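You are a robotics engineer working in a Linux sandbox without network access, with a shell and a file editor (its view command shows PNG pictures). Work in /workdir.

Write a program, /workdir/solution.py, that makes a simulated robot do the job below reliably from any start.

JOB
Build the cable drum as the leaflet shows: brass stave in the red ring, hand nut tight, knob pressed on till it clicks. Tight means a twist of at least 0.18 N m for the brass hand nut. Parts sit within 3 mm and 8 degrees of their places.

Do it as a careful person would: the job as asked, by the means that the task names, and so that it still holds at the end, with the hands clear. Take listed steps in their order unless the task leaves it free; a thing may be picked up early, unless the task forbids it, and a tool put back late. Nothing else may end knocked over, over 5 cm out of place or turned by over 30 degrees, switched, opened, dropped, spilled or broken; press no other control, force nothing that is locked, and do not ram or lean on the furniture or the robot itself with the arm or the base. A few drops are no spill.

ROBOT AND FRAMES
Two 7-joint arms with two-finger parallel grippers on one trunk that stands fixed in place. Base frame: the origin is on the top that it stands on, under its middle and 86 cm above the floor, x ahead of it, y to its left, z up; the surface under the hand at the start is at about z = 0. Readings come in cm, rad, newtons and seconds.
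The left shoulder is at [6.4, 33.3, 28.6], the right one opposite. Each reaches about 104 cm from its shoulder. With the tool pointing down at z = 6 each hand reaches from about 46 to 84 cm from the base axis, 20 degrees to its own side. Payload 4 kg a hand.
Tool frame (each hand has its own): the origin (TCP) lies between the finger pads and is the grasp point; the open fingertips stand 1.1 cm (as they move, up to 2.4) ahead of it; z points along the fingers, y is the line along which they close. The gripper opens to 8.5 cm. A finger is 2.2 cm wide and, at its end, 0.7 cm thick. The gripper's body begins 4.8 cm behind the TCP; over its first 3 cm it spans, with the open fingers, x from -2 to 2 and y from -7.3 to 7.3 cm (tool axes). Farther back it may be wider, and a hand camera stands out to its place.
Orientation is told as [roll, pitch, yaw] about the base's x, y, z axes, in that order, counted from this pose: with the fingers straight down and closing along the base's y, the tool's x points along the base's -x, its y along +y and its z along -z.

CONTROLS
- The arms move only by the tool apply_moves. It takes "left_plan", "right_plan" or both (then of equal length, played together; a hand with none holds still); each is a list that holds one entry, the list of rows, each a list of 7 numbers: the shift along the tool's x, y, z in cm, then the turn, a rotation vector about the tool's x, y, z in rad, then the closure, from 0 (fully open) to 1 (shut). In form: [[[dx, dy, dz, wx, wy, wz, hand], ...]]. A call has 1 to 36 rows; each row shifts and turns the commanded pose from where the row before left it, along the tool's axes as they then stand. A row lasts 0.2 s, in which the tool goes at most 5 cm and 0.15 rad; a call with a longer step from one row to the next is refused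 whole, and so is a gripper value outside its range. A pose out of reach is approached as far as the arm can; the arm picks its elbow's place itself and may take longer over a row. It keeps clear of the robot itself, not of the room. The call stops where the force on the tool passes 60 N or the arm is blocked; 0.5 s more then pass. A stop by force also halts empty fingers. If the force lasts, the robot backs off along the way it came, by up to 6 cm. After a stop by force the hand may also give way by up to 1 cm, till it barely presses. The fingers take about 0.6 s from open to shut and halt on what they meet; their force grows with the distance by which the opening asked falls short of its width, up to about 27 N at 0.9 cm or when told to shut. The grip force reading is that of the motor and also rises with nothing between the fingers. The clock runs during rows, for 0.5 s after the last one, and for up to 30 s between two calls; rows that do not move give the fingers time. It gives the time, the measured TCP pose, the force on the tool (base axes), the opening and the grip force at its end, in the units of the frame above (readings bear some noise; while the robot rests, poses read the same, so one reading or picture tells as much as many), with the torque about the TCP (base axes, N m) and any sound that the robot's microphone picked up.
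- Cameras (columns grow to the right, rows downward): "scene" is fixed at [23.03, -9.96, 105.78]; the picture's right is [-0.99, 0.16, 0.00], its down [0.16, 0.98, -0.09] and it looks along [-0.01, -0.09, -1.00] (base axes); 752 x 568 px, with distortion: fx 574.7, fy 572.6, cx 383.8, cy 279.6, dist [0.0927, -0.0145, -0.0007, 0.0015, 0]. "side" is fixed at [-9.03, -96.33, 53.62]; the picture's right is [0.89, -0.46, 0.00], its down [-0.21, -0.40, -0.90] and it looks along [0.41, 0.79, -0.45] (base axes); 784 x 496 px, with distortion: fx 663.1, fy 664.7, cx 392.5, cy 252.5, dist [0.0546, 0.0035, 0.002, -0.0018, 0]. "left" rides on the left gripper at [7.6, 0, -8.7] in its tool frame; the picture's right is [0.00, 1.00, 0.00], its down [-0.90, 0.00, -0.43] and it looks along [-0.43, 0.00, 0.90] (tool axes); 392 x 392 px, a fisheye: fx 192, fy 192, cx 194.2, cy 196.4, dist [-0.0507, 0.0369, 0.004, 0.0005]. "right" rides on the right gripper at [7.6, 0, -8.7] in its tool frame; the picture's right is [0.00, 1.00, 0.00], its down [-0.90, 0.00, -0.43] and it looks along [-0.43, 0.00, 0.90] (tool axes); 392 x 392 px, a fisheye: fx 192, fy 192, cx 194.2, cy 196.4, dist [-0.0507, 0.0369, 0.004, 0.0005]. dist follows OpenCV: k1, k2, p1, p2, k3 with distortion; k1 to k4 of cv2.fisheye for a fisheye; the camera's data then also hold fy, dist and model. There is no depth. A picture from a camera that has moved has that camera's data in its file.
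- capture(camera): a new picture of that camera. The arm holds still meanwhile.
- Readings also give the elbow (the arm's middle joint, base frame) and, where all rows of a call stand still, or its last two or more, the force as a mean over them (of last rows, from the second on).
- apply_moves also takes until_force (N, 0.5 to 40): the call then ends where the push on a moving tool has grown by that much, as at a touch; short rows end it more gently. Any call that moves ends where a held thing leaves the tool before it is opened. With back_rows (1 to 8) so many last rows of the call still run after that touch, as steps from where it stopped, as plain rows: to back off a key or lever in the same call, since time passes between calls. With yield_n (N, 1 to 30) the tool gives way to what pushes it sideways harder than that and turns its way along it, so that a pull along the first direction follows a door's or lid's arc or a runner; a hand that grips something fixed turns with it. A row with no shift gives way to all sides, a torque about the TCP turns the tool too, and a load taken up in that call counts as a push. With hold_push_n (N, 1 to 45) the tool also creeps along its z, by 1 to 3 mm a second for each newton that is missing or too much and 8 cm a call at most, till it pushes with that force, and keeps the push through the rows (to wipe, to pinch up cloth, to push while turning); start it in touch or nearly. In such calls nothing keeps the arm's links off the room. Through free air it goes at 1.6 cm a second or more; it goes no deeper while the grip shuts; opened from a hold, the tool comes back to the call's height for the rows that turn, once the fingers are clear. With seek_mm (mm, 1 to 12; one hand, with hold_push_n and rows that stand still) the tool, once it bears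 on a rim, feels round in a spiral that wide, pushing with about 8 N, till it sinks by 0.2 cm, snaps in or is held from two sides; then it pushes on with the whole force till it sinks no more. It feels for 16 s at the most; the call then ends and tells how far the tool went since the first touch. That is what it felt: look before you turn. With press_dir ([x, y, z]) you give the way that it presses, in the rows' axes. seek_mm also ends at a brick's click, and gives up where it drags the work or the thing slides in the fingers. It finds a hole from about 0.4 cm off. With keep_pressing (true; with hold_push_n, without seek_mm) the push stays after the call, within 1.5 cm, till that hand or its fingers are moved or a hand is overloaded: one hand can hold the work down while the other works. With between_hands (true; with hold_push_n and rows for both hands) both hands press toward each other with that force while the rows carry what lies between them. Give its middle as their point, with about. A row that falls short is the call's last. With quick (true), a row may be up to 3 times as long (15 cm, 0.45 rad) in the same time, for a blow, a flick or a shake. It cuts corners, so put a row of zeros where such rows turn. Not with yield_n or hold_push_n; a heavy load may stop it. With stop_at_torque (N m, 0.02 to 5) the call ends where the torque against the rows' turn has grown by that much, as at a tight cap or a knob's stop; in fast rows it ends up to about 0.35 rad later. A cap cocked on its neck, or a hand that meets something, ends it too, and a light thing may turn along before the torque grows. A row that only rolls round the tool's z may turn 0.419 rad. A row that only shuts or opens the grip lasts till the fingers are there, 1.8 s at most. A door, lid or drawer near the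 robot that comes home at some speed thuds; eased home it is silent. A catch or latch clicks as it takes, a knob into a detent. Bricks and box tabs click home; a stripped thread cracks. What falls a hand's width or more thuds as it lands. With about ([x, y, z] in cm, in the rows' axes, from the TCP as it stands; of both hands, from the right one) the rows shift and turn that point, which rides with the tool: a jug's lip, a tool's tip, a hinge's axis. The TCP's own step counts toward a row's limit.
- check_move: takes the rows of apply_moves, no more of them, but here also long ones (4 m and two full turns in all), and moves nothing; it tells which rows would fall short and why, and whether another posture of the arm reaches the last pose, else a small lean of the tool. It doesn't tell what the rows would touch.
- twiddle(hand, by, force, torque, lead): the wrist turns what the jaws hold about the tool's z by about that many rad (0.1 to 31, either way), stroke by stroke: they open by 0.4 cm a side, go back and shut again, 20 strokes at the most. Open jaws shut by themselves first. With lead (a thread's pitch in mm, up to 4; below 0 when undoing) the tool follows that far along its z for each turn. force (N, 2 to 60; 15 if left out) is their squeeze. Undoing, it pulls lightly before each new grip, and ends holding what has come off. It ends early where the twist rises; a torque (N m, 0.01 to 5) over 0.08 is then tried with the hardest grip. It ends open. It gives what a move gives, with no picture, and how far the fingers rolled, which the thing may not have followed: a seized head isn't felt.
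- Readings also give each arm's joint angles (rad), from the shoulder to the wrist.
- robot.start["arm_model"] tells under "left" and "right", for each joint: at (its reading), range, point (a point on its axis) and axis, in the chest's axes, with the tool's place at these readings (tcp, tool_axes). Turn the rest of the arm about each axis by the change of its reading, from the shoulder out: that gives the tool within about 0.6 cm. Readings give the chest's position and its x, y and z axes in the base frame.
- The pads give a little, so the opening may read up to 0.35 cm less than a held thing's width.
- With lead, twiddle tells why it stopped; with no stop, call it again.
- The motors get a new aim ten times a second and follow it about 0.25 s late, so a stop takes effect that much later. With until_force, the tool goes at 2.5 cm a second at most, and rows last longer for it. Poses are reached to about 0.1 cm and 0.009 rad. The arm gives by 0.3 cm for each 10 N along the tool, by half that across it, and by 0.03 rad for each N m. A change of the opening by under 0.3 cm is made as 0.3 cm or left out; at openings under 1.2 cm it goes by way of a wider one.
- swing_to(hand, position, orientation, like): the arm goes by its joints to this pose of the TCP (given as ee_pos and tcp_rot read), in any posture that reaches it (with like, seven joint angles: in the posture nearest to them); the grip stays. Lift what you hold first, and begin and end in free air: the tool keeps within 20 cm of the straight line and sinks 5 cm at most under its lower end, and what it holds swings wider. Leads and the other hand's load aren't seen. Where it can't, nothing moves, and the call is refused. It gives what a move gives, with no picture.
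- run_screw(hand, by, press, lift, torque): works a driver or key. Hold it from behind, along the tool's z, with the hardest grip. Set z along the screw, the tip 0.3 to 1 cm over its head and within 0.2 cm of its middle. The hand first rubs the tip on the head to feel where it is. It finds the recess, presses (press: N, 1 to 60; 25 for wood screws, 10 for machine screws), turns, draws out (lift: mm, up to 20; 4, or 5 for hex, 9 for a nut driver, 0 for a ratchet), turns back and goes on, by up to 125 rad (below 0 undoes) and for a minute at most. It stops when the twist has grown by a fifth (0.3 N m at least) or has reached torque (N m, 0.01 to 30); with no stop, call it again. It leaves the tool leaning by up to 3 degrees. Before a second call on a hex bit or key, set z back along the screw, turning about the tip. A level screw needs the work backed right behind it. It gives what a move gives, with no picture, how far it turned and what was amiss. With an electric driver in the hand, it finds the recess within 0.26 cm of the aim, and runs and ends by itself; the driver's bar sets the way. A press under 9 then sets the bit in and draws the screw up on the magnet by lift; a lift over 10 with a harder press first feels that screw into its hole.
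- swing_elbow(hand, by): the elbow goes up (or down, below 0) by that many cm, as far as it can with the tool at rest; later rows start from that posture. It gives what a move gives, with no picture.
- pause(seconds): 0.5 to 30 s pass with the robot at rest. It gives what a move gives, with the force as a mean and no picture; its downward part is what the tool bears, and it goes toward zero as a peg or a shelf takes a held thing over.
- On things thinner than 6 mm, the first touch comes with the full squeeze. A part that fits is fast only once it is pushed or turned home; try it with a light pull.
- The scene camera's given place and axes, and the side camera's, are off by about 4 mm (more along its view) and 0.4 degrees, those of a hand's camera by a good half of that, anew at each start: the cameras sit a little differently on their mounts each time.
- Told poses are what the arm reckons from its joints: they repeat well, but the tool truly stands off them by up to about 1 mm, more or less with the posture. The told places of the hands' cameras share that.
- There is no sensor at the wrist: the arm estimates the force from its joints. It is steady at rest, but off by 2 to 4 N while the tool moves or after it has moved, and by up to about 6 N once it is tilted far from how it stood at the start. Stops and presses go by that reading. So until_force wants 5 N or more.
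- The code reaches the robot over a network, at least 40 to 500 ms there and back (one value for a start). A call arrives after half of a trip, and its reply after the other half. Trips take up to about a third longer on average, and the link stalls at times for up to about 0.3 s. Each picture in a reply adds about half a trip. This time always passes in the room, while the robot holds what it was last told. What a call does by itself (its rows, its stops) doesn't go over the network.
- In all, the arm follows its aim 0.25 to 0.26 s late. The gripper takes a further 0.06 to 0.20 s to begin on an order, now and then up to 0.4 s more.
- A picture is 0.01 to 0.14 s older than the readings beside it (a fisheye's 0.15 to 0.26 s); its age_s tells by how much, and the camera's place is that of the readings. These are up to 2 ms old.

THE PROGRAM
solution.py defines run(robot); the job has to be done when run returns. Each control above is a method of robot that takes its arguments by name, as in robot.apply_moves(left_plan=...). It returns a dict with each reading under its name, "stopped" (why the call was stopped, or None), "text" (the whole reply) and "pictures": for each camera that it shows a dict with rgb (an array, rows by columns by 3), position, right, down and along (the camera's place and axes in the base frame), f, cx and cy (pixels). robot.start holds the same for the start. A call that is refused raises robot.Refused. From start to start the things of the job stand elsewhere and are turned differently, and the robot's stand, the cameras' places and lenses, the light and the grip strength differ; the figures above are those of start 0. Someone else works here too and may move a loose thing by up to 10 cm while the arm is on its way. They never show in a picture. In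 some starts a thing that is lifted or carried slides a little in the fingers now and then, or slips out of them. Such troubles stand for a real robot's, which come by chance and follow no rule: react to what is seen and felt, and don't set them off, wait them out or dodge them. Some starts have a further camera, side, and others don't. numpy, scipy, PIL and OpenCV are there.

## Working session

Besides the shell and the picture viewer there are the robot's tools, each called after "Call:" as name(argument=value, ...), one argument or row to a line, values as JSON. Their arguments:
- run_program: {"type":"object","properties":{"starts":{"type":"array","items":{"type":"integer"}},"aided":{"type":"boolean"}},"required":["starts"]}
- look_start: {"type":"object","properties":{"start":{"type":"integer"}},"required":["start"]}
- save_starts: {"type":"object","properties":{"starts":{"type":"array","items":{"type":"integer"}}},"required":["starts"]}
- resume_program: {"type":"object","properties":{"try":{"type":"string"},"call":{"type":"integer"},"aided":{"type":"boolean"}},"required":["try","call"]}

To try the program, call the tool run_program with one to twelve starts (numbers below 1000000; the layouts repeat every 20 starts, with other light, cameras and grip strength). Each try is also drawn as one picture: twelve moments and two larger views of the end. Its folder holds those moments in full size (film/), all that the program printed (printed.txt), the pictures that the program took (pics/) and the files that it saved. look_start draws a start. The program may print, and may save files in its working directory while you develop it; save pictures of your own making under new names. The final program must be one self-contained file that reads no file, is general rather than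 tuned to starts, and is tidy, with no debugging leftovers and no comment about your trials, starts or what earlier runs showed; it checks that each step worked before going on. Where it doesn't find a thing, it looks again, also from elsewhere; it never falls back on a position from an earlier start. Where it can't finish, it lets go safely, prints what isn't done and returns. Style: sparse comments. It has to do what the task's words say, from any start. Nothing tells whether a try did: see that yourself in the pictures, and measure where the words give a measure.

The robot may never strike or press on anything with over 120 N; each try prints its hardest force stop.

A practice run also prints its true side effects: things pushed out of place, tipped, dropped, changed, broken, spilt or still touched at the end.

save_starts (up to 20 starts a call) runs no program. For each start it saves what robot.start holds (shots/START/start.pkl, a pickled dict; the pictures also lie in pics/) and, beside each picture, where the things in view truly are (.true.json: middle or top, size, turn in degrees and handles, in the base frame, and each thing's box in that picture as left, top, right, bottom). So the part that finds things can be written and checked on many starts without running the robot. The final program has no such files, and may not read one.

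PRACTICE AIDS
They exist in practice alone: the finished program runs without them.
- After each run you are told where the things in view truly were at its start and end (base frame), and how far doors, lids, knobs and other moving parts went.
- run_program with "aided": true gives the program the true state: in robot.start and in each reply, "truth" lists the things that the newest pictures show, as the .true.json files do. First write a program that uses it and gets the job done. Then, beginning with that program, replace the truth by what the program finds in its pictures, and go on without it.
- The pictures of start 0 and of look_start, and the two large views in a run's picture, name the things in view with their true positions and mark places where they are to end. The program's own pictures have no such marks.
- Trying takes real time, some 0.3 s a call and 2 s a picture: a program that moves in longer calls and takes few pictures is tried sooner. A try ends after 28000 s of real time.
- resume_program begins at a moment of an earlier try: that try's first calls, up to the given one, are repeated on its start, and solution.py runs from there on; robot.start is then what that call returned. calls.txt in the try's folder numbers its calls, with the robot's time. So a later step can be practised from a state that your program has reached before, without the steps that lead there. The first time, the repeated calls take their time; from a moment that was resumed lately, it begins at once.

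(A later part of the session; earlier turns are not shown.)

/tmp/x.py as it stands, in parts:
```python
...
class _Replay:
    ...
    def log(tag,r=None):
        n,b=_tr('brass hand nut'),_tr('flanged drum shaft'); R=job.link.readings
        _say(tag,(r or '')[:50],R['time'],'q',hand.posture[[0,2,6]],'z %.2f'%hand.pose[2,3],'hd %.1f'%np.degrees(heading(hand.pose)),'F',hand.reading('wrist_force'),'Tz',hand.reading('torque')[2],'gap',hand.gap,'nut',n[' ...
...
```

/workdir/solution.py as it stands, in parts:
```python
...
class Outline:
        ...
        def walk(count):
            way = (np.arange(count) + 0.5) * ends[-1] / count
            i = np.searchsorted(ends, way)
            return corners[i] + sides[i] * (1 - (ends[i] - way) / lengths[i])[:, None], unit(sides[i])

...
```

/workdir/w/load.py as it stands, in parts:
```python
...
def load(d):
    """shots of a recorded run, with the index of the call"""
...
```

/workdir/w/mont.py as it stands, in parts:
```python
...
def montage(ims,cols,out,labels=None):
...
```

```bash
cd /workdir; cat src/90_job.py; cat w/build.py w/dev.py
```

```text
# ---------------------------------------------------------------- the job

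ATTEMPTS = 12
NUDGES = sorted(itertools.product((0, 1, -1, 2, -2, 3, -3), (0, 1, -1, 2, -2), (0, 1, -1, 2, -2)),  # across, along, about
                key=lambda nudge: np.square(nudge) @ (1, 1.5, 0.8))
LEAD_MM, TWIST_AIM, TWIST_TIGHT, TWIST_LOOSE = 1.25, 0.36, 0.27, 0.12


class Job(Bench):
    def __init__(self, robot):
        super().__init__(robot)
        self.seated, self.failed, self.lost, self.retreat = [], [], None, None

    def switch_to(self, hand):
        if hand is not self.hand:
            self.park(self.hand)
            self.hand = hand
            if hand is not self.worker:
                with suppress(Unreachable):
                    self.calibrate(self.looks_at(self.base.pose[:3, 3] + EZ, 3))

    def around_part(self, part, hand=None):
        """What a hand has to keep clear of in taking the part. An idle hand counts on the other making way."""
        hand = hand or self.hand
        things = self.obstacles() if hand is self.hand else self.known() + self.room
        return [thing for thing in things if thing is not part]

    def close_in(self, part, plan):
        """Comes down over a loose part as planned, and gives it as it is seen from there."""
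        hand, tool = self.hand, plan.grip.poses[plan.turn]
        hand.open_to(plan.grip.opening)
        self.go_to_first(hand, [plan.posture])
        shots = [self.look()]
        if self.drum_is_gone(shots[0]):
            if self.find_drum() > 0.5:
                raise Trouble('the drum has been moved')
            self.go_to_first(hand, [plan.posture])
        self.loose.remove(part)
        self.lost = part = Thing(part.body, plan.pose)
        self.retreat = (plan.pose @ tool)[:3, 3] + plan.way
        for last in (False, True):
            if last:
                hand.ease(shifted(part.pose @ tool, plan.way[2]))
                shots.append(self.look())
            part = self.sight_part(part, shots)
            if last and part.body is SPROCKET and not hexagon_agrees(part.pose, shots[-1]):
                part = Thing(SPROCKET, part.pose @ spin(np.pi / 6))
            if apart(part.pose @ tool, plan.pose @ tool)[0] > 0.5 or apart(part.pose, plan.pose)[1] > 0.2:
                self.loose.insert(0, part)
                self.lost = None
                raise Trouble(f'the {part.body.name} does not lie as was thought')
        return part

    def take(self, part, plan):
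        """Takes a loose part as planned and lifts it."""
        hand, grip = self.hand, plan.grip
        part = self.close_in(part, plan)
        goal = part.pose @ grip.poses[plan.turn]
        self.failed.append(goal)
        self.taken.append(part)
        hand.ease(shifted(goal, plan.way[1]))
        hand.glide(goal, pace=0.5, until_force=TOUCH)
        if apart(hand.pose, goal)[0] > 0.45:
            raise Trouble(f'the fingers do not get round the {part.body.name}')
        hand.open_to(0)
        if not -0.3 < hand.gap - grip.width < 0.18:
            hand.open_to(grip.opening)
            raise Trouble(f'the fingers did not close well on the {part.body.name}')
        held = inverse(hand.pose) @ part.pose
        held[1, 3] = (inverse(goal) @ part.pose)[1, 3]
        hand.load, self.lost = Thing(part.body, held), None
        self.failed.pop()
        self.back_off()

    def back_off(self):
        """Leaves by the way that the hand came down."""
        hand, way, self.retreat = self.hand, self.retreat, None
        height = hand.pose[2, 3]
        if way is not None and height < way[-1, 2] - 0.3:
            ahead = way[way[:, 2] > height + 0.3] - [np.interp(height, way[:, 2], line) for line in way.T]
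            stopped = hand.glide(*(shifted(hand.pose, shift) for shift in ahead[[0, -1]]), pace=1.5)
            if stopped:
                raise Trouble(f'the hand was stopped on its way up: {stopped}')

    def let_go(self):
        """Opens a little and leaves. The part counts as lost till it has been seen again."""
        hand = self.hand
        self.lost, hand.load = hand.held, None
        hand.open_to(hand.gap + 0.9)
        self.back_off()

    def lay_down(self):
        """Lays the load on a free place, if possible so that it can go to its seat from there."""
        hand, load = self.hand, self.hand.load
        options = list(layings(hand, self.obstacles(), self.free_spots(load.body), hand.pose, load, hand.gap))
        handy = (option for option in options if plan_to_seat(
            self.worker, self.known() + self.room, self.base, step_for(load.body), Thing(load.body, option[0] @ load.pose), []))
        for tool, way, posture in itertools.chain(handy, options):
            with suppress(Unreachable):
                self.go_to_first(hand, [posture])
                self.retreat = tool[:3, 3] + way
                hand.glide(shifted(tool, way[1]), raised(tool, -0.5), pace=0.5, until_force=TOUCH)
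                return self.let_go()
        raise Impasse(f'there is no place to lay the {hand.load.body.name} down')

    def make_room(self, part):
        """Moves the part, or else one of its neighbours, to a free place."""
        gaps = {other: other.distance(carry(part.pose, part.body.hull)).min() for other in self.loose}
        for thing in [part] + sorted((other for other in gaps if other is not part and gaps[other] < 6), key=gaps.get)[:3]:
            spots = self.free_spots(thing.body)
            for hand in (self.worker, self.other(self.worker)):
                plan = plan_to_move(hand, self.around_part(thing, hand), self.base, thing, spots, self.failed)
                if plan and hand is not self.hand:
                    self.switch_to(hand)
                    plan = plan_to_move(hand, self.around_part(thing), self.base, thing, spots, self.failed)
                if plan:
                    self.take(thing, plan)
                    return self.lay_down()
        raise Impasse(f'neither hand can take the {part.body.name}')

    def fetch(self, step):
        """Takes the step's part. Where that needs room first, makes room and leaves the hand empty."""
        self.switch_to(self.worker)
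        parts, plans = [part for part in self.loose if part.body is step.body], []
        for part in parts:
            plan = plan_to_seat(self.hand, self.around_part(part), self.base, step, part, self.failed)
            if plan:
                plans.append((plan, part))
            if plan and (plan.cost < 3 or tilt(part.pose) > 0.1):
                return self.take(part, plan)
            if not plan and self.base.distance(part.middle) < 2:
                return self.make_room(part)
        if plans:
            return self.take(*min(plans, key=lambda pair: pair[0].cost)[::-1])
        return self.make_room(parts[0])

    def aim(self):
        """Corrects the load's place and the drum's from one picture. Gives how well it shows each."""
        shot = self.look()
        return self.sight_load(shot), self.sight_drum(shot, [self.hand.held])

    def hover_over(self, step):
        """Brings the load above its seat. Gives the seat, turned as the hand can best reach it."""
        hand, seats, searched = self.hand, step.seat @ SPINS[::TURNS // step.folds], False
        for _ in range(4):
            before = self.base.pose @ inverse(hand.load.pose)
            options = seatings(hand, self.obstacles(), self.base, step, self.base.pose @ seats @ inverse(hand.load.pose), hand.gap)
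            _, index, _ = options[self.go_to_first(hand, [posture for _, _, posture in options])]
            if not self.aim()[1] and not searched:
                searched = True
                self.find_drum()
            elif np.less(apart(before, self.base.pose @ inverse(hand.load.pose)), (0.5, 0.1)).all():
                return seats[index]
        raise Trouble(f'the {step.body.name} cannot be lined up')

    def lower(self, step):
        """Lowers the load onto its guide and down to its seat, feeling about where it is blocked. False if it stays so."""
        hand, seat, height = self.hand, self.hover_over(step), step.mouth
        along = unit(hand.pose[:3, 1] * (1, 1, 0))
        across = np.cross(EZ, along)

        def tool_at(rise, nudge=(0, 0, 0)):
            pose = self.base.pose @ seat @ spin(nudge[2] * step.play) @ inverse(hand.load.pose)
            return shifted(pose, 0.1 * (nudge[0] * across + nudge[1] * along) + rise * EZ)

        self.retreat = np.array([tool_at(rise)[:3, 3] for rise in (0, step.hover)])
        least, nudges = np.inf, NUDGES[:1]
        while nudges:
            nudge = nudges.pop(0)
            hand.ease(tool_at(height + 0.7))
            if self.aim()[0] < 0.2 and least < np.inf:
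                raise Trouble(f'the {step.body.name} has shifted in the fingers')
            hand.glide(tool_at(height + 0.3, nudge), pace=0.2, until_force=TOUCH)
            hand.glide(tool_at(-0.5, nudge), pace=0.3, until_force=TOUCH - 1)
            if not hand.holds:
                raise Trouble(f'the {step.body.name} slipped')
            height = hand.held.pose[2, 3] - seat[2, 3]
            if height < step.catch:
                return True
            if height < least - 0.6:
                keyed = step.play and height < step.catch + 0.9
                least, nudges = height, [nudge for nudge in NUDGES if keyed or not nudge[2]][:20]
        return False

    def seat(self, step):
        if not self.lower(step):
            self.back_off()
            self.find_drum()
            if not self.lower(step):
                raise Trouble(f'the {step.body.name} does not go on')
        self.let_go()

    def drum_with(self, steps):
        return Thing(reduce(lambda body, step: body.joined(step.body, step.seat[:3, 3]), steps, BASE), self.base.pose)

    def on_its_seat(self, step):
        """Looks whether the part sits where it should. If it is stuck higher on its guide, it counts as loose again."""
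        body, yaw = step.body, heading(inverse(self.base.pose) @ self.lost.pose)
        shots, enough = [self.look()], 0.42 if body in (FLANGE, SPROCKET) else 0.3
        while True:
            self.sight_drum(shots[-1], [Thing(body, self.base.pose @ step.seat @ spin(yaw))])
            seat = raised(self.base.pose @ step.seat @ spin(yaw), step.early)
            sags = [seat @ frame(rot=turn(EY * angle)) for angle in ((0, 0.12, 0.24) if body is CRANK else (0,))]
            home = best_on_guide(body, sags, shots, self.base)
            rises = np.outer(np.arange(0.6, step.mouth + 0.7, 0.1), EZ)
            higher = best_on_guide(body, [slide(body, seat, shots, rises, [self.base])[0]], shots, self.base)
            stuck = higher[0].pose[2, 3] > seat[2, 3] + 0.5 and higher[1] > max(home[1] + 0.06, 0.3)
            if home[1] > enough + 0.06 * (len(shots) == 1) and not stuck:
                self.seated.append(step)
                self.base, self.lost = self.drum_with(self.seated), None
                return True
            if len(shots) > 1:
                break
            shots += self.looks_at(seat[:3, 3], 2)
        if stuck:
            self.lost = None
            self.loose.insert(0, higher[0])
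        return False

    def check_staves(self):
        """Before the flange covers them, puts back the staves that no longer stand in their holes."""
        if any(part.body is FLANGE and self.base.distance(part.middle) < 2 for part in self.loose):
            return
        shots = self.looks_at(self.base.pose[:3, 3] + 4 * EZ, 2, SLANT)
        if not self.sight_drum(shots[-1]):
            self.find_drum()
            shots = self.looks_at(self.base.pose[:3, 3] + 4 * EZ, 2, SLANT)
        missing = [step for step in self.seated if step.body in STAVES and best_on_guide(
            step.body, [self.base.pose @ step.seat], shots, self.drum_with(set(self.seated) - {step}))[1] < 0.3]
        self.seated = [step for step in self.seated if step not in missing]
        self.base = self.drum_with(self.seated)
        for step in missing:
            self.lost = Thing(step.body, self.base.pose @ step.seat)
            self.install(step)

    def recover(self):
        """Gets the hand clear and empty after a mishap."""
        hand = self.hand
        if hand.load:
            self.link.call('pause', seconds=1.0)
        if hand.load and not hand.holds:
            self.lost, hand.load = hand.held, None
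        self.back_off()
        if hand.load:
            self.lay_down()

    def install(self, step):
        """Fetches and seats the step's part, again and again if need be, till it is seen on its seat."""
        self.failed, self.link.sounds, reason = [], '', f'the {step.body.name} does not stay on its seat'
        for _ in range(ATTEMPTS):
            try:
                self.recover()
                if self.lost and self.lost.body is step.body:
                    over_seat = np.hypot(*local(self.base.pose @ step.seat, self.lost.pose[:3, 3])[:2]) < 1.5
                    if over_seat and self.on_its_seat(step):
                        return
                if self.lost:
                    self.loose.insert(0, self.search(self.lost))
                    self.lost = None
                if step.body is FLANGE:
                    self.check_staves()
                self.fetch(step)
                if self.hand.load:
                    self.seat(step)
            except Impasse:
                raise
            except Trouble as trouble:
                reason = str(trouble)
        raise Impasse(reason)

    def upright_over(self, point, gap):
        """Goes above a point of the drum, free to roll clockwise. Gives the pose with the fingertips at that point."""
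        hand, balls, rolls = self.hand, sweep_balls(gap), np.linspace(0, 2.5, 6)
        sign = np.sign(hand.arm.axes[6] @ hand.arm.home_tool[:3, 2])
        hand.open_to(gap)
        for searched in (False, True):
            things = self.obstacles()
            goals = frame(carry(self.base.pose, point)) @ SPINS @ frame(EZ * tip_depth(gap), TOOL_DOWN)
            tight = np.min([hand_clearance(things[:-1], goals @ spin(roll), balls) for roll in rolls], 0) < 0.5
            options = sorted(hand.options(things, shifted(goals, 4.5 * EZ), 10.0 * tight, balls, 0.5),
                             key=lambda option: option[0] + abs(option[2][6] + sign * rolls.mean()))
            self.go_to_first(hand, [posture for _, _, posture in options])
            if self.sight_drum(self.look()) or searched:
                break
            self.find_drum()
        return frame(carry(self.base.pose, point) + EZ * tip_depth(gap), swing(hand.pose[:3, 2], -EZ) @ hand.pose[:3, :3])

    def touch_top(self, step):
        """Rests the shut fingers on the step's part. Gives how far it stands above its seat."""
        level = self.upright_over(step.seat[:3, 3] + EZ * step.body.height, 0.0)
        self.hand.ease(raised(level, step.catch + 0.4))
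        self.hand.glide(raised(level, -0.6), pace=0.2, until_force=TOUCH - 2)
        return self.hand.pose[2, 3] - level[2, 3]

    def nip_up(self, opening):
        """Turns the nut on in small steps while pressing the drum to the bench. Gives the twist that it bore twice."""
        hand, twists = self.hand, []
        for push in (12, 12, 14, 16):
            free, most = hand.twist, 0.0
            hand.open_to(0)
            for _ in range(10):
                hand.follow([hand.pose @ spin(0.05)] * 3, hold_push_n=push, keep_pressing=True)
                grown = hand.twist - free
                if grown > TWIST_AIM or TWIST_TIGHT < grown < most:
                    break
                most = max(most, grown)
            held = hand.twist
            hand.open_to(opening)
            twists.append(held - hand.twist)
            if len(twists) > 1 and (min(twists[-2:]) >= TWIST_TIGHT or max(twists) < TWIST_LOOSE):
                break
        return min(twists[-2:])

    def tighten(self, step):
        """Runs the nut down its thread and nips it up."""
        hand, opening, down, twist = self.hand, step.width + 1.2, False, 0.0
        for _ in range(12):
            hand.ease(self.upright_over(step.seat[:3, 3] + 0.5 * EZ, opening))
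            if down:
                twist = self.nip_up(opening)
                down = twist > TWIST_LOOSE
            else:
                down = self.link.call('twiddle', hand=hand.side, by=31.0, lead=LEAD_MM, torque=0.08)
            hand.glide(raised(hand.pose, 4.5))
            if twist >= TWIST_TIGHT:
                break
        else:
            raise Impasse('the hand nut does not come tight')
        rise = self.touch_top(step)
        hand.glide(raised(hand.pose, 4.5))
        if rise > 0.3:
            raise Impasse('the hand nut binds above its seat')
        self.sight_crank()

    def sight_crank(self):
        """Turns the drum's frame with the crank, which has play on its hexagon till the nut clamps it."""
        crank = self.base.pose @ step_for(CRANK).seat
        shots, nut = self.looks_at(carry(crank, EX * CRANK_THROW / 2), 2), [Thing(NUT, self.base.pose @ step_for(NUT).seat)]
        guesses = [slide(CRANK, crank @ spin(a), shots, window(0.3, 0.15), nut) for a in np.linspace(-0.3, 0.3, 21)]
        found = fit(CRANK, max(guesses, key=lambda guess: guess[1])[0], shots, FLAT, others=nut)
        if found.support > DRUM_SEEN:
            self.base = Thing(self.base.body, found.pose @ inverse(step_for(CRANK).seat))

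    def press_on(self, step):
        hand = self.hand

        def clicked():
            return 'snap' in self.link.sounds or 'click' in self.link.sounds

        self.touch_top(step)
        for force in (15, 25, 35, 45):
            if not clicked():
                hand.follow([hand.pose] * 6, hold_push_n=force)
        if not clicked():
            hand.glide(raised(hand.pose, -1.6), pace=0.1)
        hand.glide(raised(hand.pose, 4.5))
        if not clicked():
            raise Impasse('the knob does not click')

    def withdraw(self):
        """Leaves the hand empty and clear of the work."""
        hand = self.hand
        with suppress(Trouble):
            self.recover()
        with suppress(Trouble):
            if hand.load:
                self.retreat = hand.pose[:3, 3] - np.outer((30, 0), EZ)
                hand.glide(raised(hand.pose, -30), until_force=TOUCH)
                self.let_go()
            hand.ease(raised(hand.pose, 6))


def run(robot):
    job, undone = Job(robot), list(STEPS)
    try:
        job.take_stock()
        for step in STEPS:
            job.install(step)
            if step.body is NUT:
                job.tighten(step)
            if step.body is KNOB:
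                job.press_on(step)
            undone.remove(step)
    except Trouble as trouble:
        print(f'Stopped: {trouble}. Not done: ' + ', '.join(step.body.name for step in undone) + '.')
    job.withdraw()
import glob,sys
src=''.join(open(f).read() for f in sorted(glob.glob('/workdir/src/*.py')))
open('/workdir/w/sol.py','w').write(src)
if len(sys.argv)>1:
    extra=''.join(open(f).read() for f in sys.argv[1:] if f!='final')
    open('/workdir/solution.py','w').write(src+('\n\n'+extra if extra else ''))
import pickle as _pickle, time as _time, traceback as _tb
np.set_printoptions(precision=2,suppress=True,linewidth=200)
_NAMES={'flanged drum shaft':BASE,'brass stave':BRASS_STAVE,'silver stave':SILVER_STAVE,'long sleeve':SLEEVE,'top flange':FLANGE,'red ball bearing':BEARING,'blue collar':COLLAR,'drum sprocket':SPROCKET,'orange crank arm':CRANK,'thick washer':WASHER,'brass hand nut':NUT,'black crank knob':KNOB}
class _D: R=None; lines=[]; marks=[]; job=None; brief=[]; fails=[]; fits=[]; quiet=False
def _say(*a,brief=False):
    line=f'[{len(_D.R.log)}] '+' '.join(str(x) for x in a); _D.lines.append(line)
    if brief: _D.brief.append(line[:130])
class Recorder:
    def __init__(s,robot):
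        s._r=robot; s.start=robot.start; s.Refused=robot.Refused; s.log=[]; s.t0=_time.time(); s.spent=0; s.truth=robot.start.get('truth'); s.seen={}
    def __getattr__(s,name):
        def f(**kw):
            t=_time.time()
            try: o=getattr(s._r,name)(**kw)
            except s.Refused as ex:
                s.log.append((name,kw,str(ex))); _say('REFUSED',name,str(ex)[:200],brief=True); raise
            s.spent+=_time.time()-t; s.log.append((name,kw,o))
            if o.get('heard'): _say('heard',o['heard'])
            if o.get('stopped') and 'as much as was asked' not in o['stopped']: _say('stopped',o['stopped'][:100])
            if o.get('truth'):
                s.truth=o['truth']
                for x in s.truth:
                    if x['name']=='silver stave': continue
                    old=s.seen.get(x['name']); s.seen[x['name']]=x; J=_D.job
                    if old and J and np.linalg.norm(np.subtract(old['centre'],x['centre']))>.45 and not any(t is not None and t.body is _NAMES.get(x['name']) for t in (J.hand.load,J.lost)):
                        _say('MOVED',x['name'],old['centre'],'->',x['centre'],x['tilt'],'tcp',J.hand.pose[:3,3])
            return o
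        return f
def _vs(thing):
    T=[t for t in _D.R.truth or [] if _NAMES.get(t['name']) and _NAMES[t['name']].name==thing.body.name]
    if not T: return ''
    body=_NAMES[T[0]['name']]; mid=carry(thing.pose,body.middle); t=min(T,key=lambda t:np.linalg.norm(mid-t['centre']))
    tl=np.degrees(tilt(thing.pose)); tt=t['tilt']
    if body in TWO_ENDED: tl,tt=min(tl,180-tl),min(tt,180-tt)
    y=f" dyaw {wrap(np.degrees(heading(thing.pose))-t['yaw'],60 if body in(SPROCKET,FLANGE) else 360):.1f}" if body in(BASE,CRANK,SPROCKET,FLANGE) else ''
    return f"| err {mid-t['centre']} tilt {tl:.1f}/{tt}{y}"
def _mark(tag,*things):
    J=_D.job; _D.marks.append((tag,len(_D.R.log)-1,J.hand.mount.pose.copy(),[(t.body.name,t.pose.copy()) for t in things],len(J.base.body.solids)))
def _wrap(cls,name,before=None,after=None):
    old=getattr(cls,name)
    def new(s,*a,**k):
        c=before(s,*a,**k) if before else None
        r=old(s,*a,**k)
        if after: after(s,r,c,*a,**k)
        return r
    setattr(cls,name,new)
_fit=fit
def fit(*a,**k):
    f=_fit(*a,**k); _D.fits=_D.fits[-8:]+[f]; return f
_merit=merit
def merit(*a):
    _D.merit=_merit(*a); return _D.merit
_ti=Trouble.__init__
def _tinit(s,m):
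    _ti(s,m)
    if 'no clear way' not in m: _say('TROUBLE',m,f'(merit {getattr(_D,"merit",0):.2f} gap {_D.job.hand.gap})',brief=True)
Trouble.__init__=_tinit
def _b(s,robot): _D.job=s
_wrap(Job,'__init__',_b)
def _a(s,r,c):
    for t in s.loose: _mark('stock',t)
    _say('stock done; hand',s.hand.side,'mount',(inverse(HAND_CAMERA)@s.hand.mount.pose)[:3,3],'t',s.link.readings['time'])
_wrap(Bench,'take_stock',None,_a)
def _b(s,part,plan):
    g=plan.grip.poses[plan.turn]
    _say('TAKE',part.body.name,part.middle,f'tilt {np.degrees(tilt(part.pose)):.0f} cost {plan.cost:.1f} lean {np.degrees(np.arctan2(g[2,0],-g[2,2])):.0f} w {plan.grip.width:.1f}/{plan.grip.opening:.1f}',s.hand.side,'t',s.link.readings['time'])
_wrap(Job,'take',_b,lambda s,r,c,*a:_say(' held gap',s.hand.gap))
def _a(s,r,c,part,shots): _mark('part',r); _say(' part d',r.middle-part.middle,f'merit {_D.merit:.2f} sup {r.support:.2f}',_vs(r))
_wrap(Bench,'sight_part',None,_a)
def _a(s,r,c,shot):
    h=s.hand.held; _mark('load',h,Thing(h.body,s.hand.pose@c),s.base); d=(s.hand.load.pose@inverse(c)); m=h.body.middle
    _say(' load d',carry(s.hand.load.pose,m)-carry(c,m),np.degrees(turn_vector(d[:3,:3])).round(1),'sup %.2f'%r,_vs(h))
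_wrap(Bench,'sight_load',lambda s,shot:s.hand.load.pose.copy(),_a)
def _a(s,r,c,*a,**k): _mark('drum',s.base); _say(' drum d',(s.base.pose-c)[:2,3],f'{np.degrees(wrap(heading(s.base.pose)-heading(c))):.1f} sup {getattr(s.base,"support",0) if r else _D.fits[-1].support:.2f}','' if r else 'NOT SEEN',_vs(Thing(BASE,s.base.pose)),brief=not r)
_wrap(Bench,'sight_drum',lambda s,*a,**k:s.base.pose.copy(),_a)
_wrap(Bench,'drum_is_gone',None,lambda s,r,c,shot:r and _say('DRUM GONE %.2f'%_D.fits[-1].support,_vs(Thing(BASE,s.base.pose)),brief=True))
def _a(s,r,c): _mark('drum',s.base); _say('DRUM FOUND moved %.2f'%r,_vs(Thing(BASE,s.base.pose)),brief=True)
_wrap(Bench,'find_drum',None,_a)
def _a(s,r,c): _mark('drum',s.base); _say(' crank d',(s.base.pose-c)[:2,3],f'{np.degrees(wrap(heading(s.base.pose)-heading(c))):.1f} sup {_D.fits[-1].support:.2f}',_vs(Thing(CRANK,s.base.pose@step_for(CRANK).seat)))
_wrap(Job,'sight_crank',lambda s:s.base.pose.copy(),_a)
_wrap(Job,'nip_up',None,lambda s,r,c,*a:_say('NIP %.2f'%r,'q7 %.2f'%s.hand.posture[6],brief=True))
_wrap(Job,'touch_top',None,lambda s,r,c,step:_say('TOP',step.body.name,'%.2f'%r,brief=True))
def _a(s,r,c,*goals,**k):
    if k.get('until_force')==TOUCH-1 and s.load:
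        J=_D.job; p=inverse(J.base.pose)@s.pose@s.load.pose; _say(' down to',p[:3,3]-_D.step.seat[:3,3],'F',s.reading('wrist_force'),'' if r else 'NO STOP')
_wrap(Hand,'glide',None,_a)
def _a(s,r,c,poses,**k):
    if 'hold_push_n' in k: _say(' push',k['hold_push_n'],r and r[:60],'q7 %.2f'%s.posture[6],'z %.2f'%s.pose[2,3],'F',s.reading('wrist_force'),'T',s.reading('torque'),'gap',s.gap)
_wrap(Hand,'follow',None,_a)
def _a(s,r,c,control,**k):
    if control=='twiddle': _say(' twiddle',s.readings['text'][:200].replace('\n',' '),'z %.2f'%_D.job.hand.pose[2,3])
_wrap(Link,'call',None,_a)
_bog=best_on_guide
def best_on_guide(*a):
    r=_bog(*a); _D.bog=_D.bog[-5:]+[r]; return r
_D.bog=[]
def _b(s,step): _D.step=step
_wrap(Job,'install',_b); _wrap(Job,'lower',_b)
_wrap(Job,'check_staves',None,lambda s,r,c:_say(' staves',[round(float(x[1]),2) for x in _D.bog]))
def _a(s,r,c,step):
    (f,m),(g,n)=_D.bog[-2:]; _mark('seated',f); _say(' seated',step.body.name,r,'dz %.2f merit %.2f; higher dz %.2f merit %.2f'%(f.pose[2,3]-step.seat[2,3],m,g.pose[2,3]-step.seat[2,3],n),_vs(f),brief=not r)
_wrap(Job,'on_its_seat',None,_a)
def _a(s,r,c,lost): _mark('found',r); _say('FOUND',r.body.name,r.middle,'from',lost.middle,_vs(r),brief=True)
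_wrap(Bench,'search',None,_a)
_fp=find_part
def find_part(body,patch,others,*a):
    f,w=_fp(body,patch,others,*a); _say(' find',body.name,'%.2f'%w,f and f.middle,f and _vs(f),len(patch.shots)); return f,w
_wrap(Job,'make_room',lambda s,part:_say('MAKE ROOM',part.body.name,brief=True))
_run=run
def run(robot):
    R=_D.R=Recorder(robot)
    try: _run(R)
    except Exception: _say(_tb.format_exc()); print(_tb.format_exc()[-700:])
    finally:
        if not _D.quiet:
            _pickle.dump((R.start,R.log),open('rec.pkl','wb')); _pickle.dump(_D.marks,open('marks.pkl','wb'))
            open('dev.txt','w').write('\n'.join(_D.lines)+'\n')
            _D.fails and print('\n'.join(_D.fails))
            print(len(_D.brief),'notes;',' '.join(x.split('] ')[1][:24] for x in _D.brief if x.split('] ')[1][:3] in('NIP','TOP')))
            print('calls',len(R.log),'sim',_D.job.link.readings['time'],'real %.0f robot %.0f'%(_time.time()-R.t0,R.spent))
```

```bash
cd /workdir; ls -la pics | head -40; ls runs/003_start0 runs/003_start0/pics runs/004_start0/pics runs/002_start1/pics 2>/dev/null | head -100; ls /tmp/*.png 2>/dev/null | head -50; df -h /workdir | tail -1
```

```text
total 520
drwxr-xr-x  2 agent agent   4096 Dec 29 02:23 .
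drwxr-xr-x 12 agent agent   4096 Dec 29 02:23 ..
-rw-r--r--  1 agent agent 521223 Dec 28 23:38 v.png
runs/002_start1/pics:
000_scene.png
000_side.png

runs/003_start0:
calls.txt
film.png
log.pkl
printed.txt
solution.py
/dev/vda        252G  2.3G   79G   3% /
```

```bash
cd /workdir; for s in 40 41 43 44 45 46 47 48 49 53 55; do echo "== $s"; grep -E "TROUBLE|FOUND|MAKE ROOM|NOT SEEN|GONE|REFUSED|staves \[|seated.*False|MOVED|heard" runs/014_start$s/dev.txt | cut -c1-170; done
```

```text
== 40
[42] TROUBLE the hand was stopped on its way up: stopped in row 7 (right hand): the held thing left the tool; the commanded pose is now the measured one (merit 0.62 gap 0
[49] FOUND sleeve [ 22.48 -30.6    3.5 ] from [ 22.67 -30.68  13.04] | err [-0.02  0.   -0.  ] tilt 0.0/0
[225]  staves [0.55, 0.58, 0.53, 0.51, 0.4, 0.35]
[478] heard snap
== 41
[217]  staves [0.51, 0.28, 0.33, 0.33, 0.42, 0.42]
[490] heard snap
== 43
[213]  staves [0.45, 0.43, 0.54, 0.59, 0.52, 0.35]
[262] MAKE ROOM collar
[298] FOUND collar [35.81  7.61  0.68] from [35.82  7.43  0.74] | err [ 0.01  0.01 -0.02] tilt 0.0/0
[525] heard snap
== 44
[207]  staves [0.59, 0.49, 0.53, 0.52, 0.49, 0.3]
[452] REFUSED swing_to it found no way there; nothing moved
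[452] TROUBLE swing_to was refused: it found no way there; nothing moved (merit 0.39 gap 2.96)
[453] REFUSED swing_to it found no way there; nothing moved
[453] TROUBLE swing_to was refused: it found no way there; nothing moved (merit 0.39 gap 2.96)
[476] heard snap
== 45
[206]  staves [0.52, 0.62, 0.58, 0.49, 0.48, 0.37]
[464] heard snap
== 46
[208]  staves [0.5, 0.52, 0.45, 0.47, 0.45, 0.39]
[378]  drum d [0. 0.] 0.0 sup 0.37 NOT SEEN | err [-0.08  0.04 -0.05] tilt 0.0/0 dyaw -0.3
[388]  drum d [0. 0.] 0.0 sup 0.36 NOT SEEN | err [-0.1   0.03 -0.05] tilt 0.0/0 dyaw -0.3
[395] DRUM FOUND moved 0.12 | err [ 0.02  0.02 -0.05] tilt 0.0/0 dyaw -0.3
[398]  drum d [0. 0.] 0.0 sup 0.36 NOT SEEN | err [ 0.02  0.02 -0.05] tilt 0.0/0 dyaw -0.3
[481] heard snap
== 47
[217]  staves [0.55, 0.46, 0.61, 0.42, 0.52, 0.4]
[295] TROUBLE the sprocket is not where it was (merit 0.02 gap 4.4)
[302] FOUND sprocket [ 28.08 -35.23   1.65] from [ 22.65 -37.86   1.65] | err [-0.02 -0.03 -0.05] tilt 0.0/0 dyaw -0.1
[497] heard snap
== 48
[211]  staves [0.47, 0.53, 0.52, 0.53, 0.48, 0.38]
[472] heard snap
== 49
[214]  staves [0.49, 0.52, 0.46, 0.47, 0.43, 0.39]
[316] MAKE ROOM crank arm
[339] FOUND crank arm [46.32 19.23  1.45] from [46.24 19.12  1.42] | err [-0.08  0.03 -0.05] tilt 0.0/0 dyaw -0.3
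[503] heard snap
== 53
[209]  staves [0.47, 0.46, 0.48, 0.43, 0.54, 0.33]
[233]  drum d [0. 0.] 0.0 sup 0.40 NOT SEEN | err [ 0.12 -0.01 -0.05] tilt 0.0/0 dyaw -0.4
[392]  drum d [0. 0.] 0.0 sup 0.36 NOT SEEN | err [ 0.11 -0.07 -0.05] tilt 0.0/0 dyaw -0.4
[399] DRUM FOUND moved 0.05 | err [ 0.14 -0.03 -0.05] tilt 0.0/0 dyaw -0.4
[464] REFUSED swing_to it found no way there; nothing moved
[464] TROUBLE swing_to was refused: it found no way there; nothing moved (merit 0.21 gap 2.96)
[484] heard snap
== 55
[44] FOUND bearing [21.74 -1.36  1.05] from [21.75 -1.3   1.5 ] | err [ 0.04 -0.06 -0.25] tilt 22.6/28
[228]  staves [0.4, 0.22, 0.0, 0.0, 0.36, 0.36]
[280] MAKE ROOM collar
[307] FOUND collar [40.63 15.75  1.28] from [40.77 15.83  1.27] | err [ 0.03 -0.05 -0.02] tilt 90.0/90
[523] heard snap
```

```bash
cd /workdir; grep -n -A22 "TAKE knob" runs/014_start44/dev.txt | cut -c1-200 | head -50; echo; grep -n -A22 "TAKE knob" runs/014_start53/dev.txt | cut -c1-200 | head -50; echo; grep -B3 -A6 "staves \[" runs/014_start55/dev.txt | cut -c1-170; sed -n '450,458p' runs/014_start44/calls.txt | cut -c1-400
```

```text
191:[439] TAKE knob [40.08 15.99  1.57] tilt 104 cost 4.6 lean 60 w 3.0/4.8 left t 909.5
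192-[444]  part d [-0.03 -0.08 -0.  ] merit 0.44 sup 0.69 | err [-0.05 -0.08  0.07] tilt 104.0/104
193-[447]  part d [ 0.05  0.09 -0.  ] merit 0.39 sup 0.61 | err [0.   0.01 0.07] tilt 104.0/104
194-[451]  held gap 2.96
195-[452] REFUSED swing_to it found no way there; nothing moved
196-[452] TROUBLE swing_to was refused: it found no way there; nothing moved (merit 0.39 gap 2.96)
197-[453] REFUSED swing_to it found no way there; nothing moved
198-[453] TROUBLE swing_to was refused: it found no way there; nothing moved (merit 0.39 gap 2.96)
199-[457]  load d [ 0.02 -0.03  0.04] [ 0. -0. -0.] sup 0.54 | err [ 0.01 -0.05 -0.03] tilt 0.1/0
200-[457]  drum d [-0.01 -0.  ] 0.0 sup 0.55  | err [-0.03  0.03 -0.05] tilt 0.0/0 dyaw -4.7
201-[460]  load d [ 0.   -0.01  0.01] [ 0. -0. -0.] sup 0.52 | err [ 0.06 -0.01 -0.01] tilt 0.1/0
202-[460]  drum d [-0.04 -0.01] -0.0 sup 0.41  | err [-0.07  0.02 -0.05] tilt 0.0/0 dyaw -4.7
203-[462]  down to [0.03 0.04 0.12] F [-1.3  1.9  3.9] 
204-[466]  drum d [0.04 0.02] -0.0 sup 0.52  | err [-0.02  0.04 -0.05] tilt 0.0/0 dyaw -4.7
205-[466]  seated knob True dz 0.14 merit 0.51; higher dz 0.15 merit 0.51 | err [0.07 0.01 0.03] tilt 0.0/0
206-[471]  drum d [-0.02 -0.02] -0.0 sup 0.52  | err [-0.04  0.03 -0.05] tilt 0.0/0 dyaw -4.7
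207-[473] TOP knob 0.11
208-[474]  push 15 None q7 -1.13 z 19.06 F [-2.4 -1.2 15.5] T [ 0.16 -0.08  0.17] gap 0.0
209-[475]  push 25 None q7 -1.14 z 19.06 F [-4.1 -0.2 25. ] T [0.2  0.   0.15] gap 0.0
210-[476] heard snap
211-[476]  push 35 None q7 -1.14 z 18.92 F [-6.   1.3 35.5] T [0.19 0.11 0.21] gap 0.0

195:[450] TAKE knob [33.26 19.54  1.67] tilt 153 cost 9.4 lean -105 w 3.0/4.8 left t 1059.2
196-[455]  part d [-0.13  0.02 -0.  ] merit 0.28 sup 0.55 | err [ 0.12 -0.05 -0.13] tilt 154.1/153
197-[458]  part d [ 0.01 -0.03 -0.  ] merit 0.21 sup 0.51 | err [ 0.13 -0.07 -0.13] tilt 155.0/153
198-[462]  held gap 2.96
199-[464] REFUSED swing_to it found no way there; nothing moved
200-[464] TROUBLE swing_to was refused: it found no way there; nothing moved (merit 0.21 gap 2.96)
201-[467]  load d [-0.01  0.   -0.04] [-0.   0.1 -0. ] sup 0.54 | err [ 0.02  0.   -0.02] tilt 0.1/2
202-[467]  drum d [-0.04 -0.05] -0.0 sup 0.54  | err [ 0.17 -0.12 -0.05] tilt 0.0/0 dyaw -0.0
203-[470]  load d [0.   0.01 0.  ] [0.  0.1 0. ] sup 0.48 | err [-0.03 -0.    0.04] tilt 0.1/2
204-[470]  drum d [-0.06  0.06] 0.0 sup 0.50  | err [ 0.12 -0.06 -0.05] tilt 0.0/0 dyaw -0.0
205-[472]  down to [ 0.05 -0.04  0.19] F [ 3.7 -2.8  9.5] 
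206-[476]  drum d [ 0.04 -0.02] -0.0 sup 0.54  | err [ 0.15 -0.07 -0.05] tilt 0.0/0 dyaw -0.0
207-[476]  seated knob True dz 0.15 merit 0.43; higher dz 0.72 merit 0.30 | err [ 0.04 -0.02  0.04] tilt 0.0/0
208-[480]  drum d [-0.07  0.06] 0.0 sup 0.47  | err [ 0.09 -0.01 -0.05] tilt 0.0/0 dyaw -0.0
209-[482] TOP knob 0.11
210-[483]  push 15 None q7 -1.16 z 19.05 F [-1.9  3.1 13.8] T [-0.17 -0.21  0.15] gap 0.0
211-[484] heard snap
212-[484]  push 25 None q7 -1.16 z 18.96 F [-4.3  3.8 24.9] T [-0.11 -0.05  0.03] gap 0.0

[222]  drum d [-0.   -0.01] 0.0 sup 0.51  | err [ 0.1   0.09 -0.05] tilt 0.0/0 dyaw 0.5
[228]  drum d [-0.04 -0.06] -0.4 sup 0.57  | err [ 0.06  0.03 -0.05] tilt 0.0/0 dyaw 0.1
[228]  seated brass stave True dz -0.06 merit 0.36; higher dz -0.03 merit 0.36 | err [ 0.07  0.01 -0.06] tilt 0.2/0
[228]  staves [0.4, 0.22, 0.0, 0.0, 0.36, 0.36]
[228] TAKE top flange [53.96 27.01  2.08] tilt 0 cost 3.2 lean 45 w 3.4/5.2 left t 424.1
[233]  part d [-0.08 -0.09  0.  ] merit 0.62 sup 0.72 | err [-0.02 -0.08 -0.02] tilt 0.0/0 dyaw 0.1
[236]  part d [-0.01 -0.02 -0.  ] merit 0.62 sup 0.73 | err [-0.03 -0.1  -0.02] tilt 0.0/0 dyaw 0.4
[240]  held gap 3.41
[243]  load d [0.02 0.03 0.02] [ 0.5 -0.1 -0.5] sup 0.65 | err [ 0.08 -0.08  0.02] tilt 0.4/0 dyaw 0.7
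[243]  drum d [0.01 0.06] -0.0 sup 0.51  | err [ 0.07  0.09 -0.05] tilt 0.0/0 dyaw 0.1
450 930.9 s apply_moves
451 933.1 s apply_moves
452 936.9 s apply_moves
453 940.1 s apply_moves
454 941.2 s pause
455 941.4 s capture
456 943.1 s apply_moves
457 944.2 s pause
458 944.3 s capture
```

```bash
cd /workdir; python3 - <<'E'
from PIL import Image
im=Image.open('start0/pics/000_side.png'); print(im.size)
im2=Image.open('start0/pics/000_scene.png'); print(im2.size)
E
ls runs/004_start0 runs/005_start0 runs/002_start1 -la | head -40
```

```text
(784, 496)
(752, 568)
runs/002_start1:
total 12
drwxr-xr-x  3 agent agent 4096 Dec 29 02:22 .
drwxr-xr-x 74 agent agent 4096 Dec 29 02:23 ..
drwxr-xr-x  2 agent agent 4096 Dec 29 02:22 pics

runs/004_start0:
total 19928
drwxr-xr-x  2 agent agent     4096 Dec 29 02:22 .
drwxr-xr-x 74 agent agent     4096 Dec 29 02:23 ..
-rw-r--r--  1 agent agent     1248 Jan  1  1970 calls.txt
-rw-r--r--  1 agent agent  1395941 Jan  1  1970 film.png
-rw-r--r--  1 agent agent 18984586 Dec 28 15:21 log.pkl
-rw-r--r--  1 agent agent     5351 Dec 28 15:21 printed.txt
-rw-r--r--  1 agent agent     3574 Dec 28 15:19 solution.py

runs/005_start0:
total 12240
drwxr-xr-x  2 agent agent     4096 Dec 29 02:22 .
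drwxr-xr-x 74 agent agent     4096 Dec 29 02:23 ..
-rw-r--r--  1 agent agent     1406 Jan  1  1970 calls.txt
-rw-r--r--  1 agent agent  1318602 Jan  1  1970 film.png
-rw-r--r--  1 agent agent 11160796 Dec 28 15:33 log.pkl
-rw-r--r--  1 agent agent     9398 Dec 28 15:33 printed.txt
-rw-r--r--  1 agent agent    26311 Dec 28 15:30 solution.py
```

```bash
cd /workdir; cat w/mont.py | head -30; python3 - <<'E'
import pickle
for r in ('003_start0','004_start0'):
    L=pickle.load(open(f'runs/{r}/log.pkl','rb'))
    print(r,type(L),len(L))
    for i,x in enumerate(L[:60]):
        print(i, [type(y).__name__ if not isinstance(y,str) else y for y in x] if isinstance(x,(tuple,list)) else list(x)[:6])
E
```

```text
import sys,pickle,numpy as np,cv2
def montage(ims,cols,out,labels=None):
    h=max(i.shape[0] for i in ims); w=max(i.shape[1] for i in ims)
    rows=(len(ims)+cols-1)//cols
    M=np.zeros((rows*h,cols*w,3),np.uint8)
    for k,i in enumerate(ims):
        y,x=(k//cols)*h,(k%cols)*w
        M[y:y+i.shape[0],x:x+i.shape[1]]=i
        if labels: cv2.putText(M,str(labels[k]),(x+3,y+14),0,0.45,(255,255,0),1)
    cv2.imwrite(out,M[...,::-1])
if __name__=='__main__':
    log,_=pickle.load(open(sys.argv[1]+'/log.pkl','rb'))
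    idx=eval(sys.argv[2]); sc=float(sys.argv[3]); cols=int(sys.argv[4])
    crop=eval(sys.argv[5]) if len(sys.argv)>5 else None
    ims=[]
    for i in idx:
        im=log[i]['pic']['rgb']
        if crop: im=im[crop[1]:crop[3],crop[0]:crop[2]]
        ims.append(cv2.resize(im,None,fx=sc,fy=sc,interpolation=cv2.INTER_CUBIC))
    montage(ims,cols,'w/m.png',[f"{i} {log[i]['tag']}" for i in idx])
003_start0 <class 'list'> 11
0 ['stopped', 'text', 'time', 'left_ee_pos', 'left_tcp_rot', 'left_wrist_force']
1 ['stopped', 'text', 'time', 'left_ee_pos', 'left_tcp_rot', 'left_wrist_force']
2 ['stopped', 'text', 'time', 'left_ee_pos', 'left_tcp_rot', 'left_wrist_force']
3 ['stopped', 'text', 'time', 'left_ee_pos', 'left_tcp_rot', 'left_wrist_force']
4 ['stopped', 'text', 'time', 'left_ee_pos', 'left_tcp_rot', 'left_wrist_force']
5 ['stopped', 'text', 'time', 'left_ee_pos', 'left_tcp_rot', 'left_wrist_force']
6 ['stopped', 'text', 'time', 'left_ee_pos', 'left_tcp_rot', 'left_wrist_force']
7 ['stopped', 'text', 'time', 'left_ee_pos', 'left_tcp_rot', 'left_wrist_force']
8 ['stopped', 'text', 'time', 'left_ee_pos', 'left_tcp_rot', 'left_wrist_force']
9 ['stopped', 'text', 'time', 'left_ee_pos', 'left_tcp_rot', 'left_wrist_force']
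10 ['stopped', 'text', 'time', 'left_ee_pos', 'left_tcp_rot', 'left_wrist_force']
004_start0 <class 'tuple'> 2
0 ['dict', 'dict', 'dict', 'dict', 'dict', 'dict', 'dict', 'dict', 'dict', 'dict', 'dict', 'dict', 'dict', 'dict', 'dict', 'dict', 'dict', 'dict', 'dict', 'dict', 'dict', 'dict', 'dict', 'dict', 'dict', 'dict', 'dict', 'dict', 'dict', 'dict']
1 ['tuple', 'tuple', 'tuple', 'tuple', 'tuple', 'tuple', 'tuple', 'tuple', 'tuple', 'tuple', 'tuple', 'tuple', 'tuple', 'tuple', 'tuple', 'tuple', 'tuple', 'tuple', 'tuple', 'tuple', 'tuple', 'tuple', 'tuple', 'tuple', 'tuple', 'tuple', 'tuple', 'tuple', 'tuple', 'tuple', 'tuple', 'tuple', 'tuple']
```

```bash
cd /workdir; python3 - <<'E'
import pickle,cv2,numpy as np,sys
sys.path.insert(0,'w')
from mont import montage
L=pickle.load(open('runs/003_start0/log.pkl','rb'))
ims=[]
for i,x in enumerate(L):
    for k,p in (x.get('pictures') or {}).items():
        print(i,k,p['rgb'].shape,np.round(p['position']),np.round(p['along'],2)); ims.append(p['rgb'])
L,_=pickle.load(open('runs/004_start0/log.pkl','rb'))
print([(i,x['tag']) for i,x in enumerate(L)])
if ims: montage(ims,4,'w/m.png')
E
```

```text
[(0, 'drum'), (1, 'drum'), (2, 'drum'), (3, 'drum'), (4, 'drum'), (5, 'drumside'), (6, 'drumside'), (7, 'staves'), (8, 'flange'), (9, 'flange'), (10, 'staves'), (11, 'grip'), (12, 'grip'), (13, 'grip'), (14, 'grip'), (15, 'grip'), (16, 'grip'), (17, 'grip'), (18, 'grip'), (19, 'grip'), (20, 'grip'), (21, 'crank'), (22, 'bearing'), (23, 'spr'), (24, 'nut'), (25, 'leaf'), (26, 'leaf'), (27, 'leaf'), (28, ''), (29, '')]
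```

```bash
cd /workdir; python3 w/mont.py runs/004_start0 "[25,26,27]" 1.6 3; python3 -c "
from PIL import Image; print(Image.open('/workdir/w/m.png').size)"
```

```text
(1881, 627)
```

View /workdir/w/m.png

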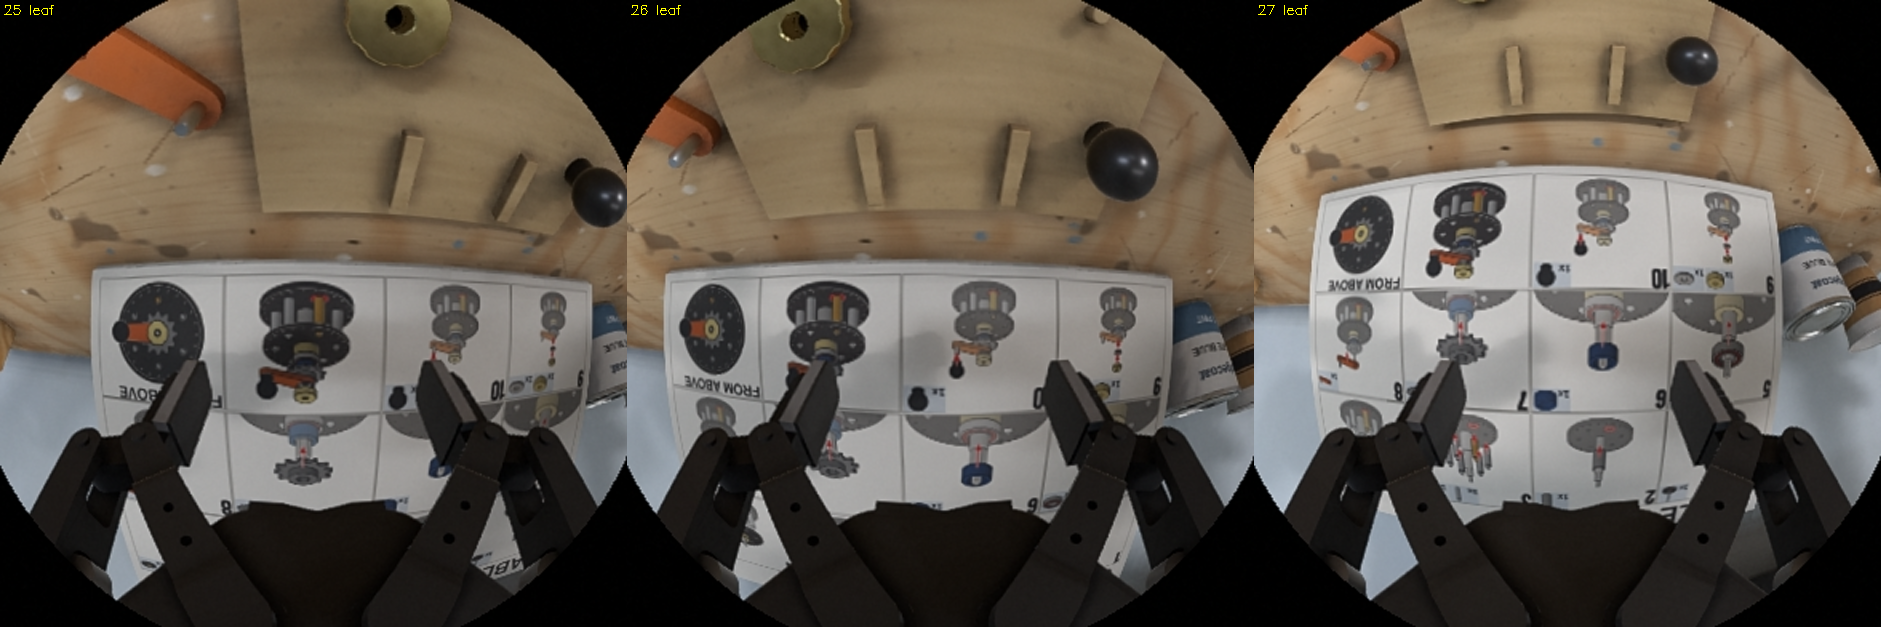

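```bash
cd /workdir; cp -r src src_014; python3 w/build.py final; python3 -m pyflakes solution.py 2>&1 | head; awk 'length>120{print FILENAME": "FNR": "length}' src/*.py; python3 - <<'E'
import ast,re,collections
src=open('/workdir/solution.py').read()
t=ast.parse(src)
names=collections.Counter(re.findall(r'[A-Za-z_][A-Za-z_0-9]*',src))
defs=set()
for n in ast.walk(t):
    if isinstance(n,(ast.FunctionDef,ast.ClassDef)): defs.add(n.name)
    elif isinstance(n,ast.Name) and isinstance(n.ctx,ast.Store): defs.add(n.id)
    elif isinstance(n,ast.Attribute) and isinstance(n.ctx,ast.Store): defs.add(n.attr)
    elif isinstance(n,ast.alias): defs.add((n.asname or n.name))
    elif isinstance(n,ast.arg): defs.add(n.arg)
print([d for d in defs if names[d]<2])
print(len(src.splitlines()), len(src))
E
grep -n "spread" solution.py
```

```text
python3.13: No module named pyflakes
src/40_find.py: 232: 123
src/50_arm.py: 70: 121
src/50_arm.py: 179: 123
src/60_hand.py: 49: 121
src/70_bench.py: 57: 125
src/70_bench.py: 76: 130
src/70_bench.py: 80: 140
src/70_bench.py: 115: 123
src/70_bench.py: 129: 126
src/70_bench.py: 192: 123
src/70_bench.py: 267: 125
src/70_bench.py: 268: 121
src/80_grip.py: 30: 126
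src/80_grip.py: 46: 122
src/80_grip.py: 118: 121
src/80_grip.py: 181: 125
src/80_grip.py: 182: 135
src/80_grip.py: 183: 123
src/90_job.py: 4: 122
src/90_job.py: 97: 128
src/90_job.py: 109: 123
src/90_job.py: 147: 131
src/90_job.py: 157: 123
src/90_job.py: 286: 122
src/90_job.py: 338: 124
['run']
2128 104431
370:LOOKS = np.array([  # brightness, warmth and tint of each stuff, and their spread
576:    """support: the share of its count edge points that the pictures bear out. spread: how loose the pose is."""
578:    def __init__(self, body, pose, support, count, spread):
580:        self.support, self.count, self.spread = support, count, spread
598:    gone, support, count, spread = np.zeros(len(slack)), 0.0, 0, slack
629:        count, spread = len(offsets), np.sqrt(np.diag(np.linalg.inv(normal)))
630:    return Fit(body, pose, support, count, spread)
1082:        for spread in (0.0, 0.25, 0.5):
1084:            vias = start + (goal - start) * shares + random.normal(0, spread, (150, 7))
```

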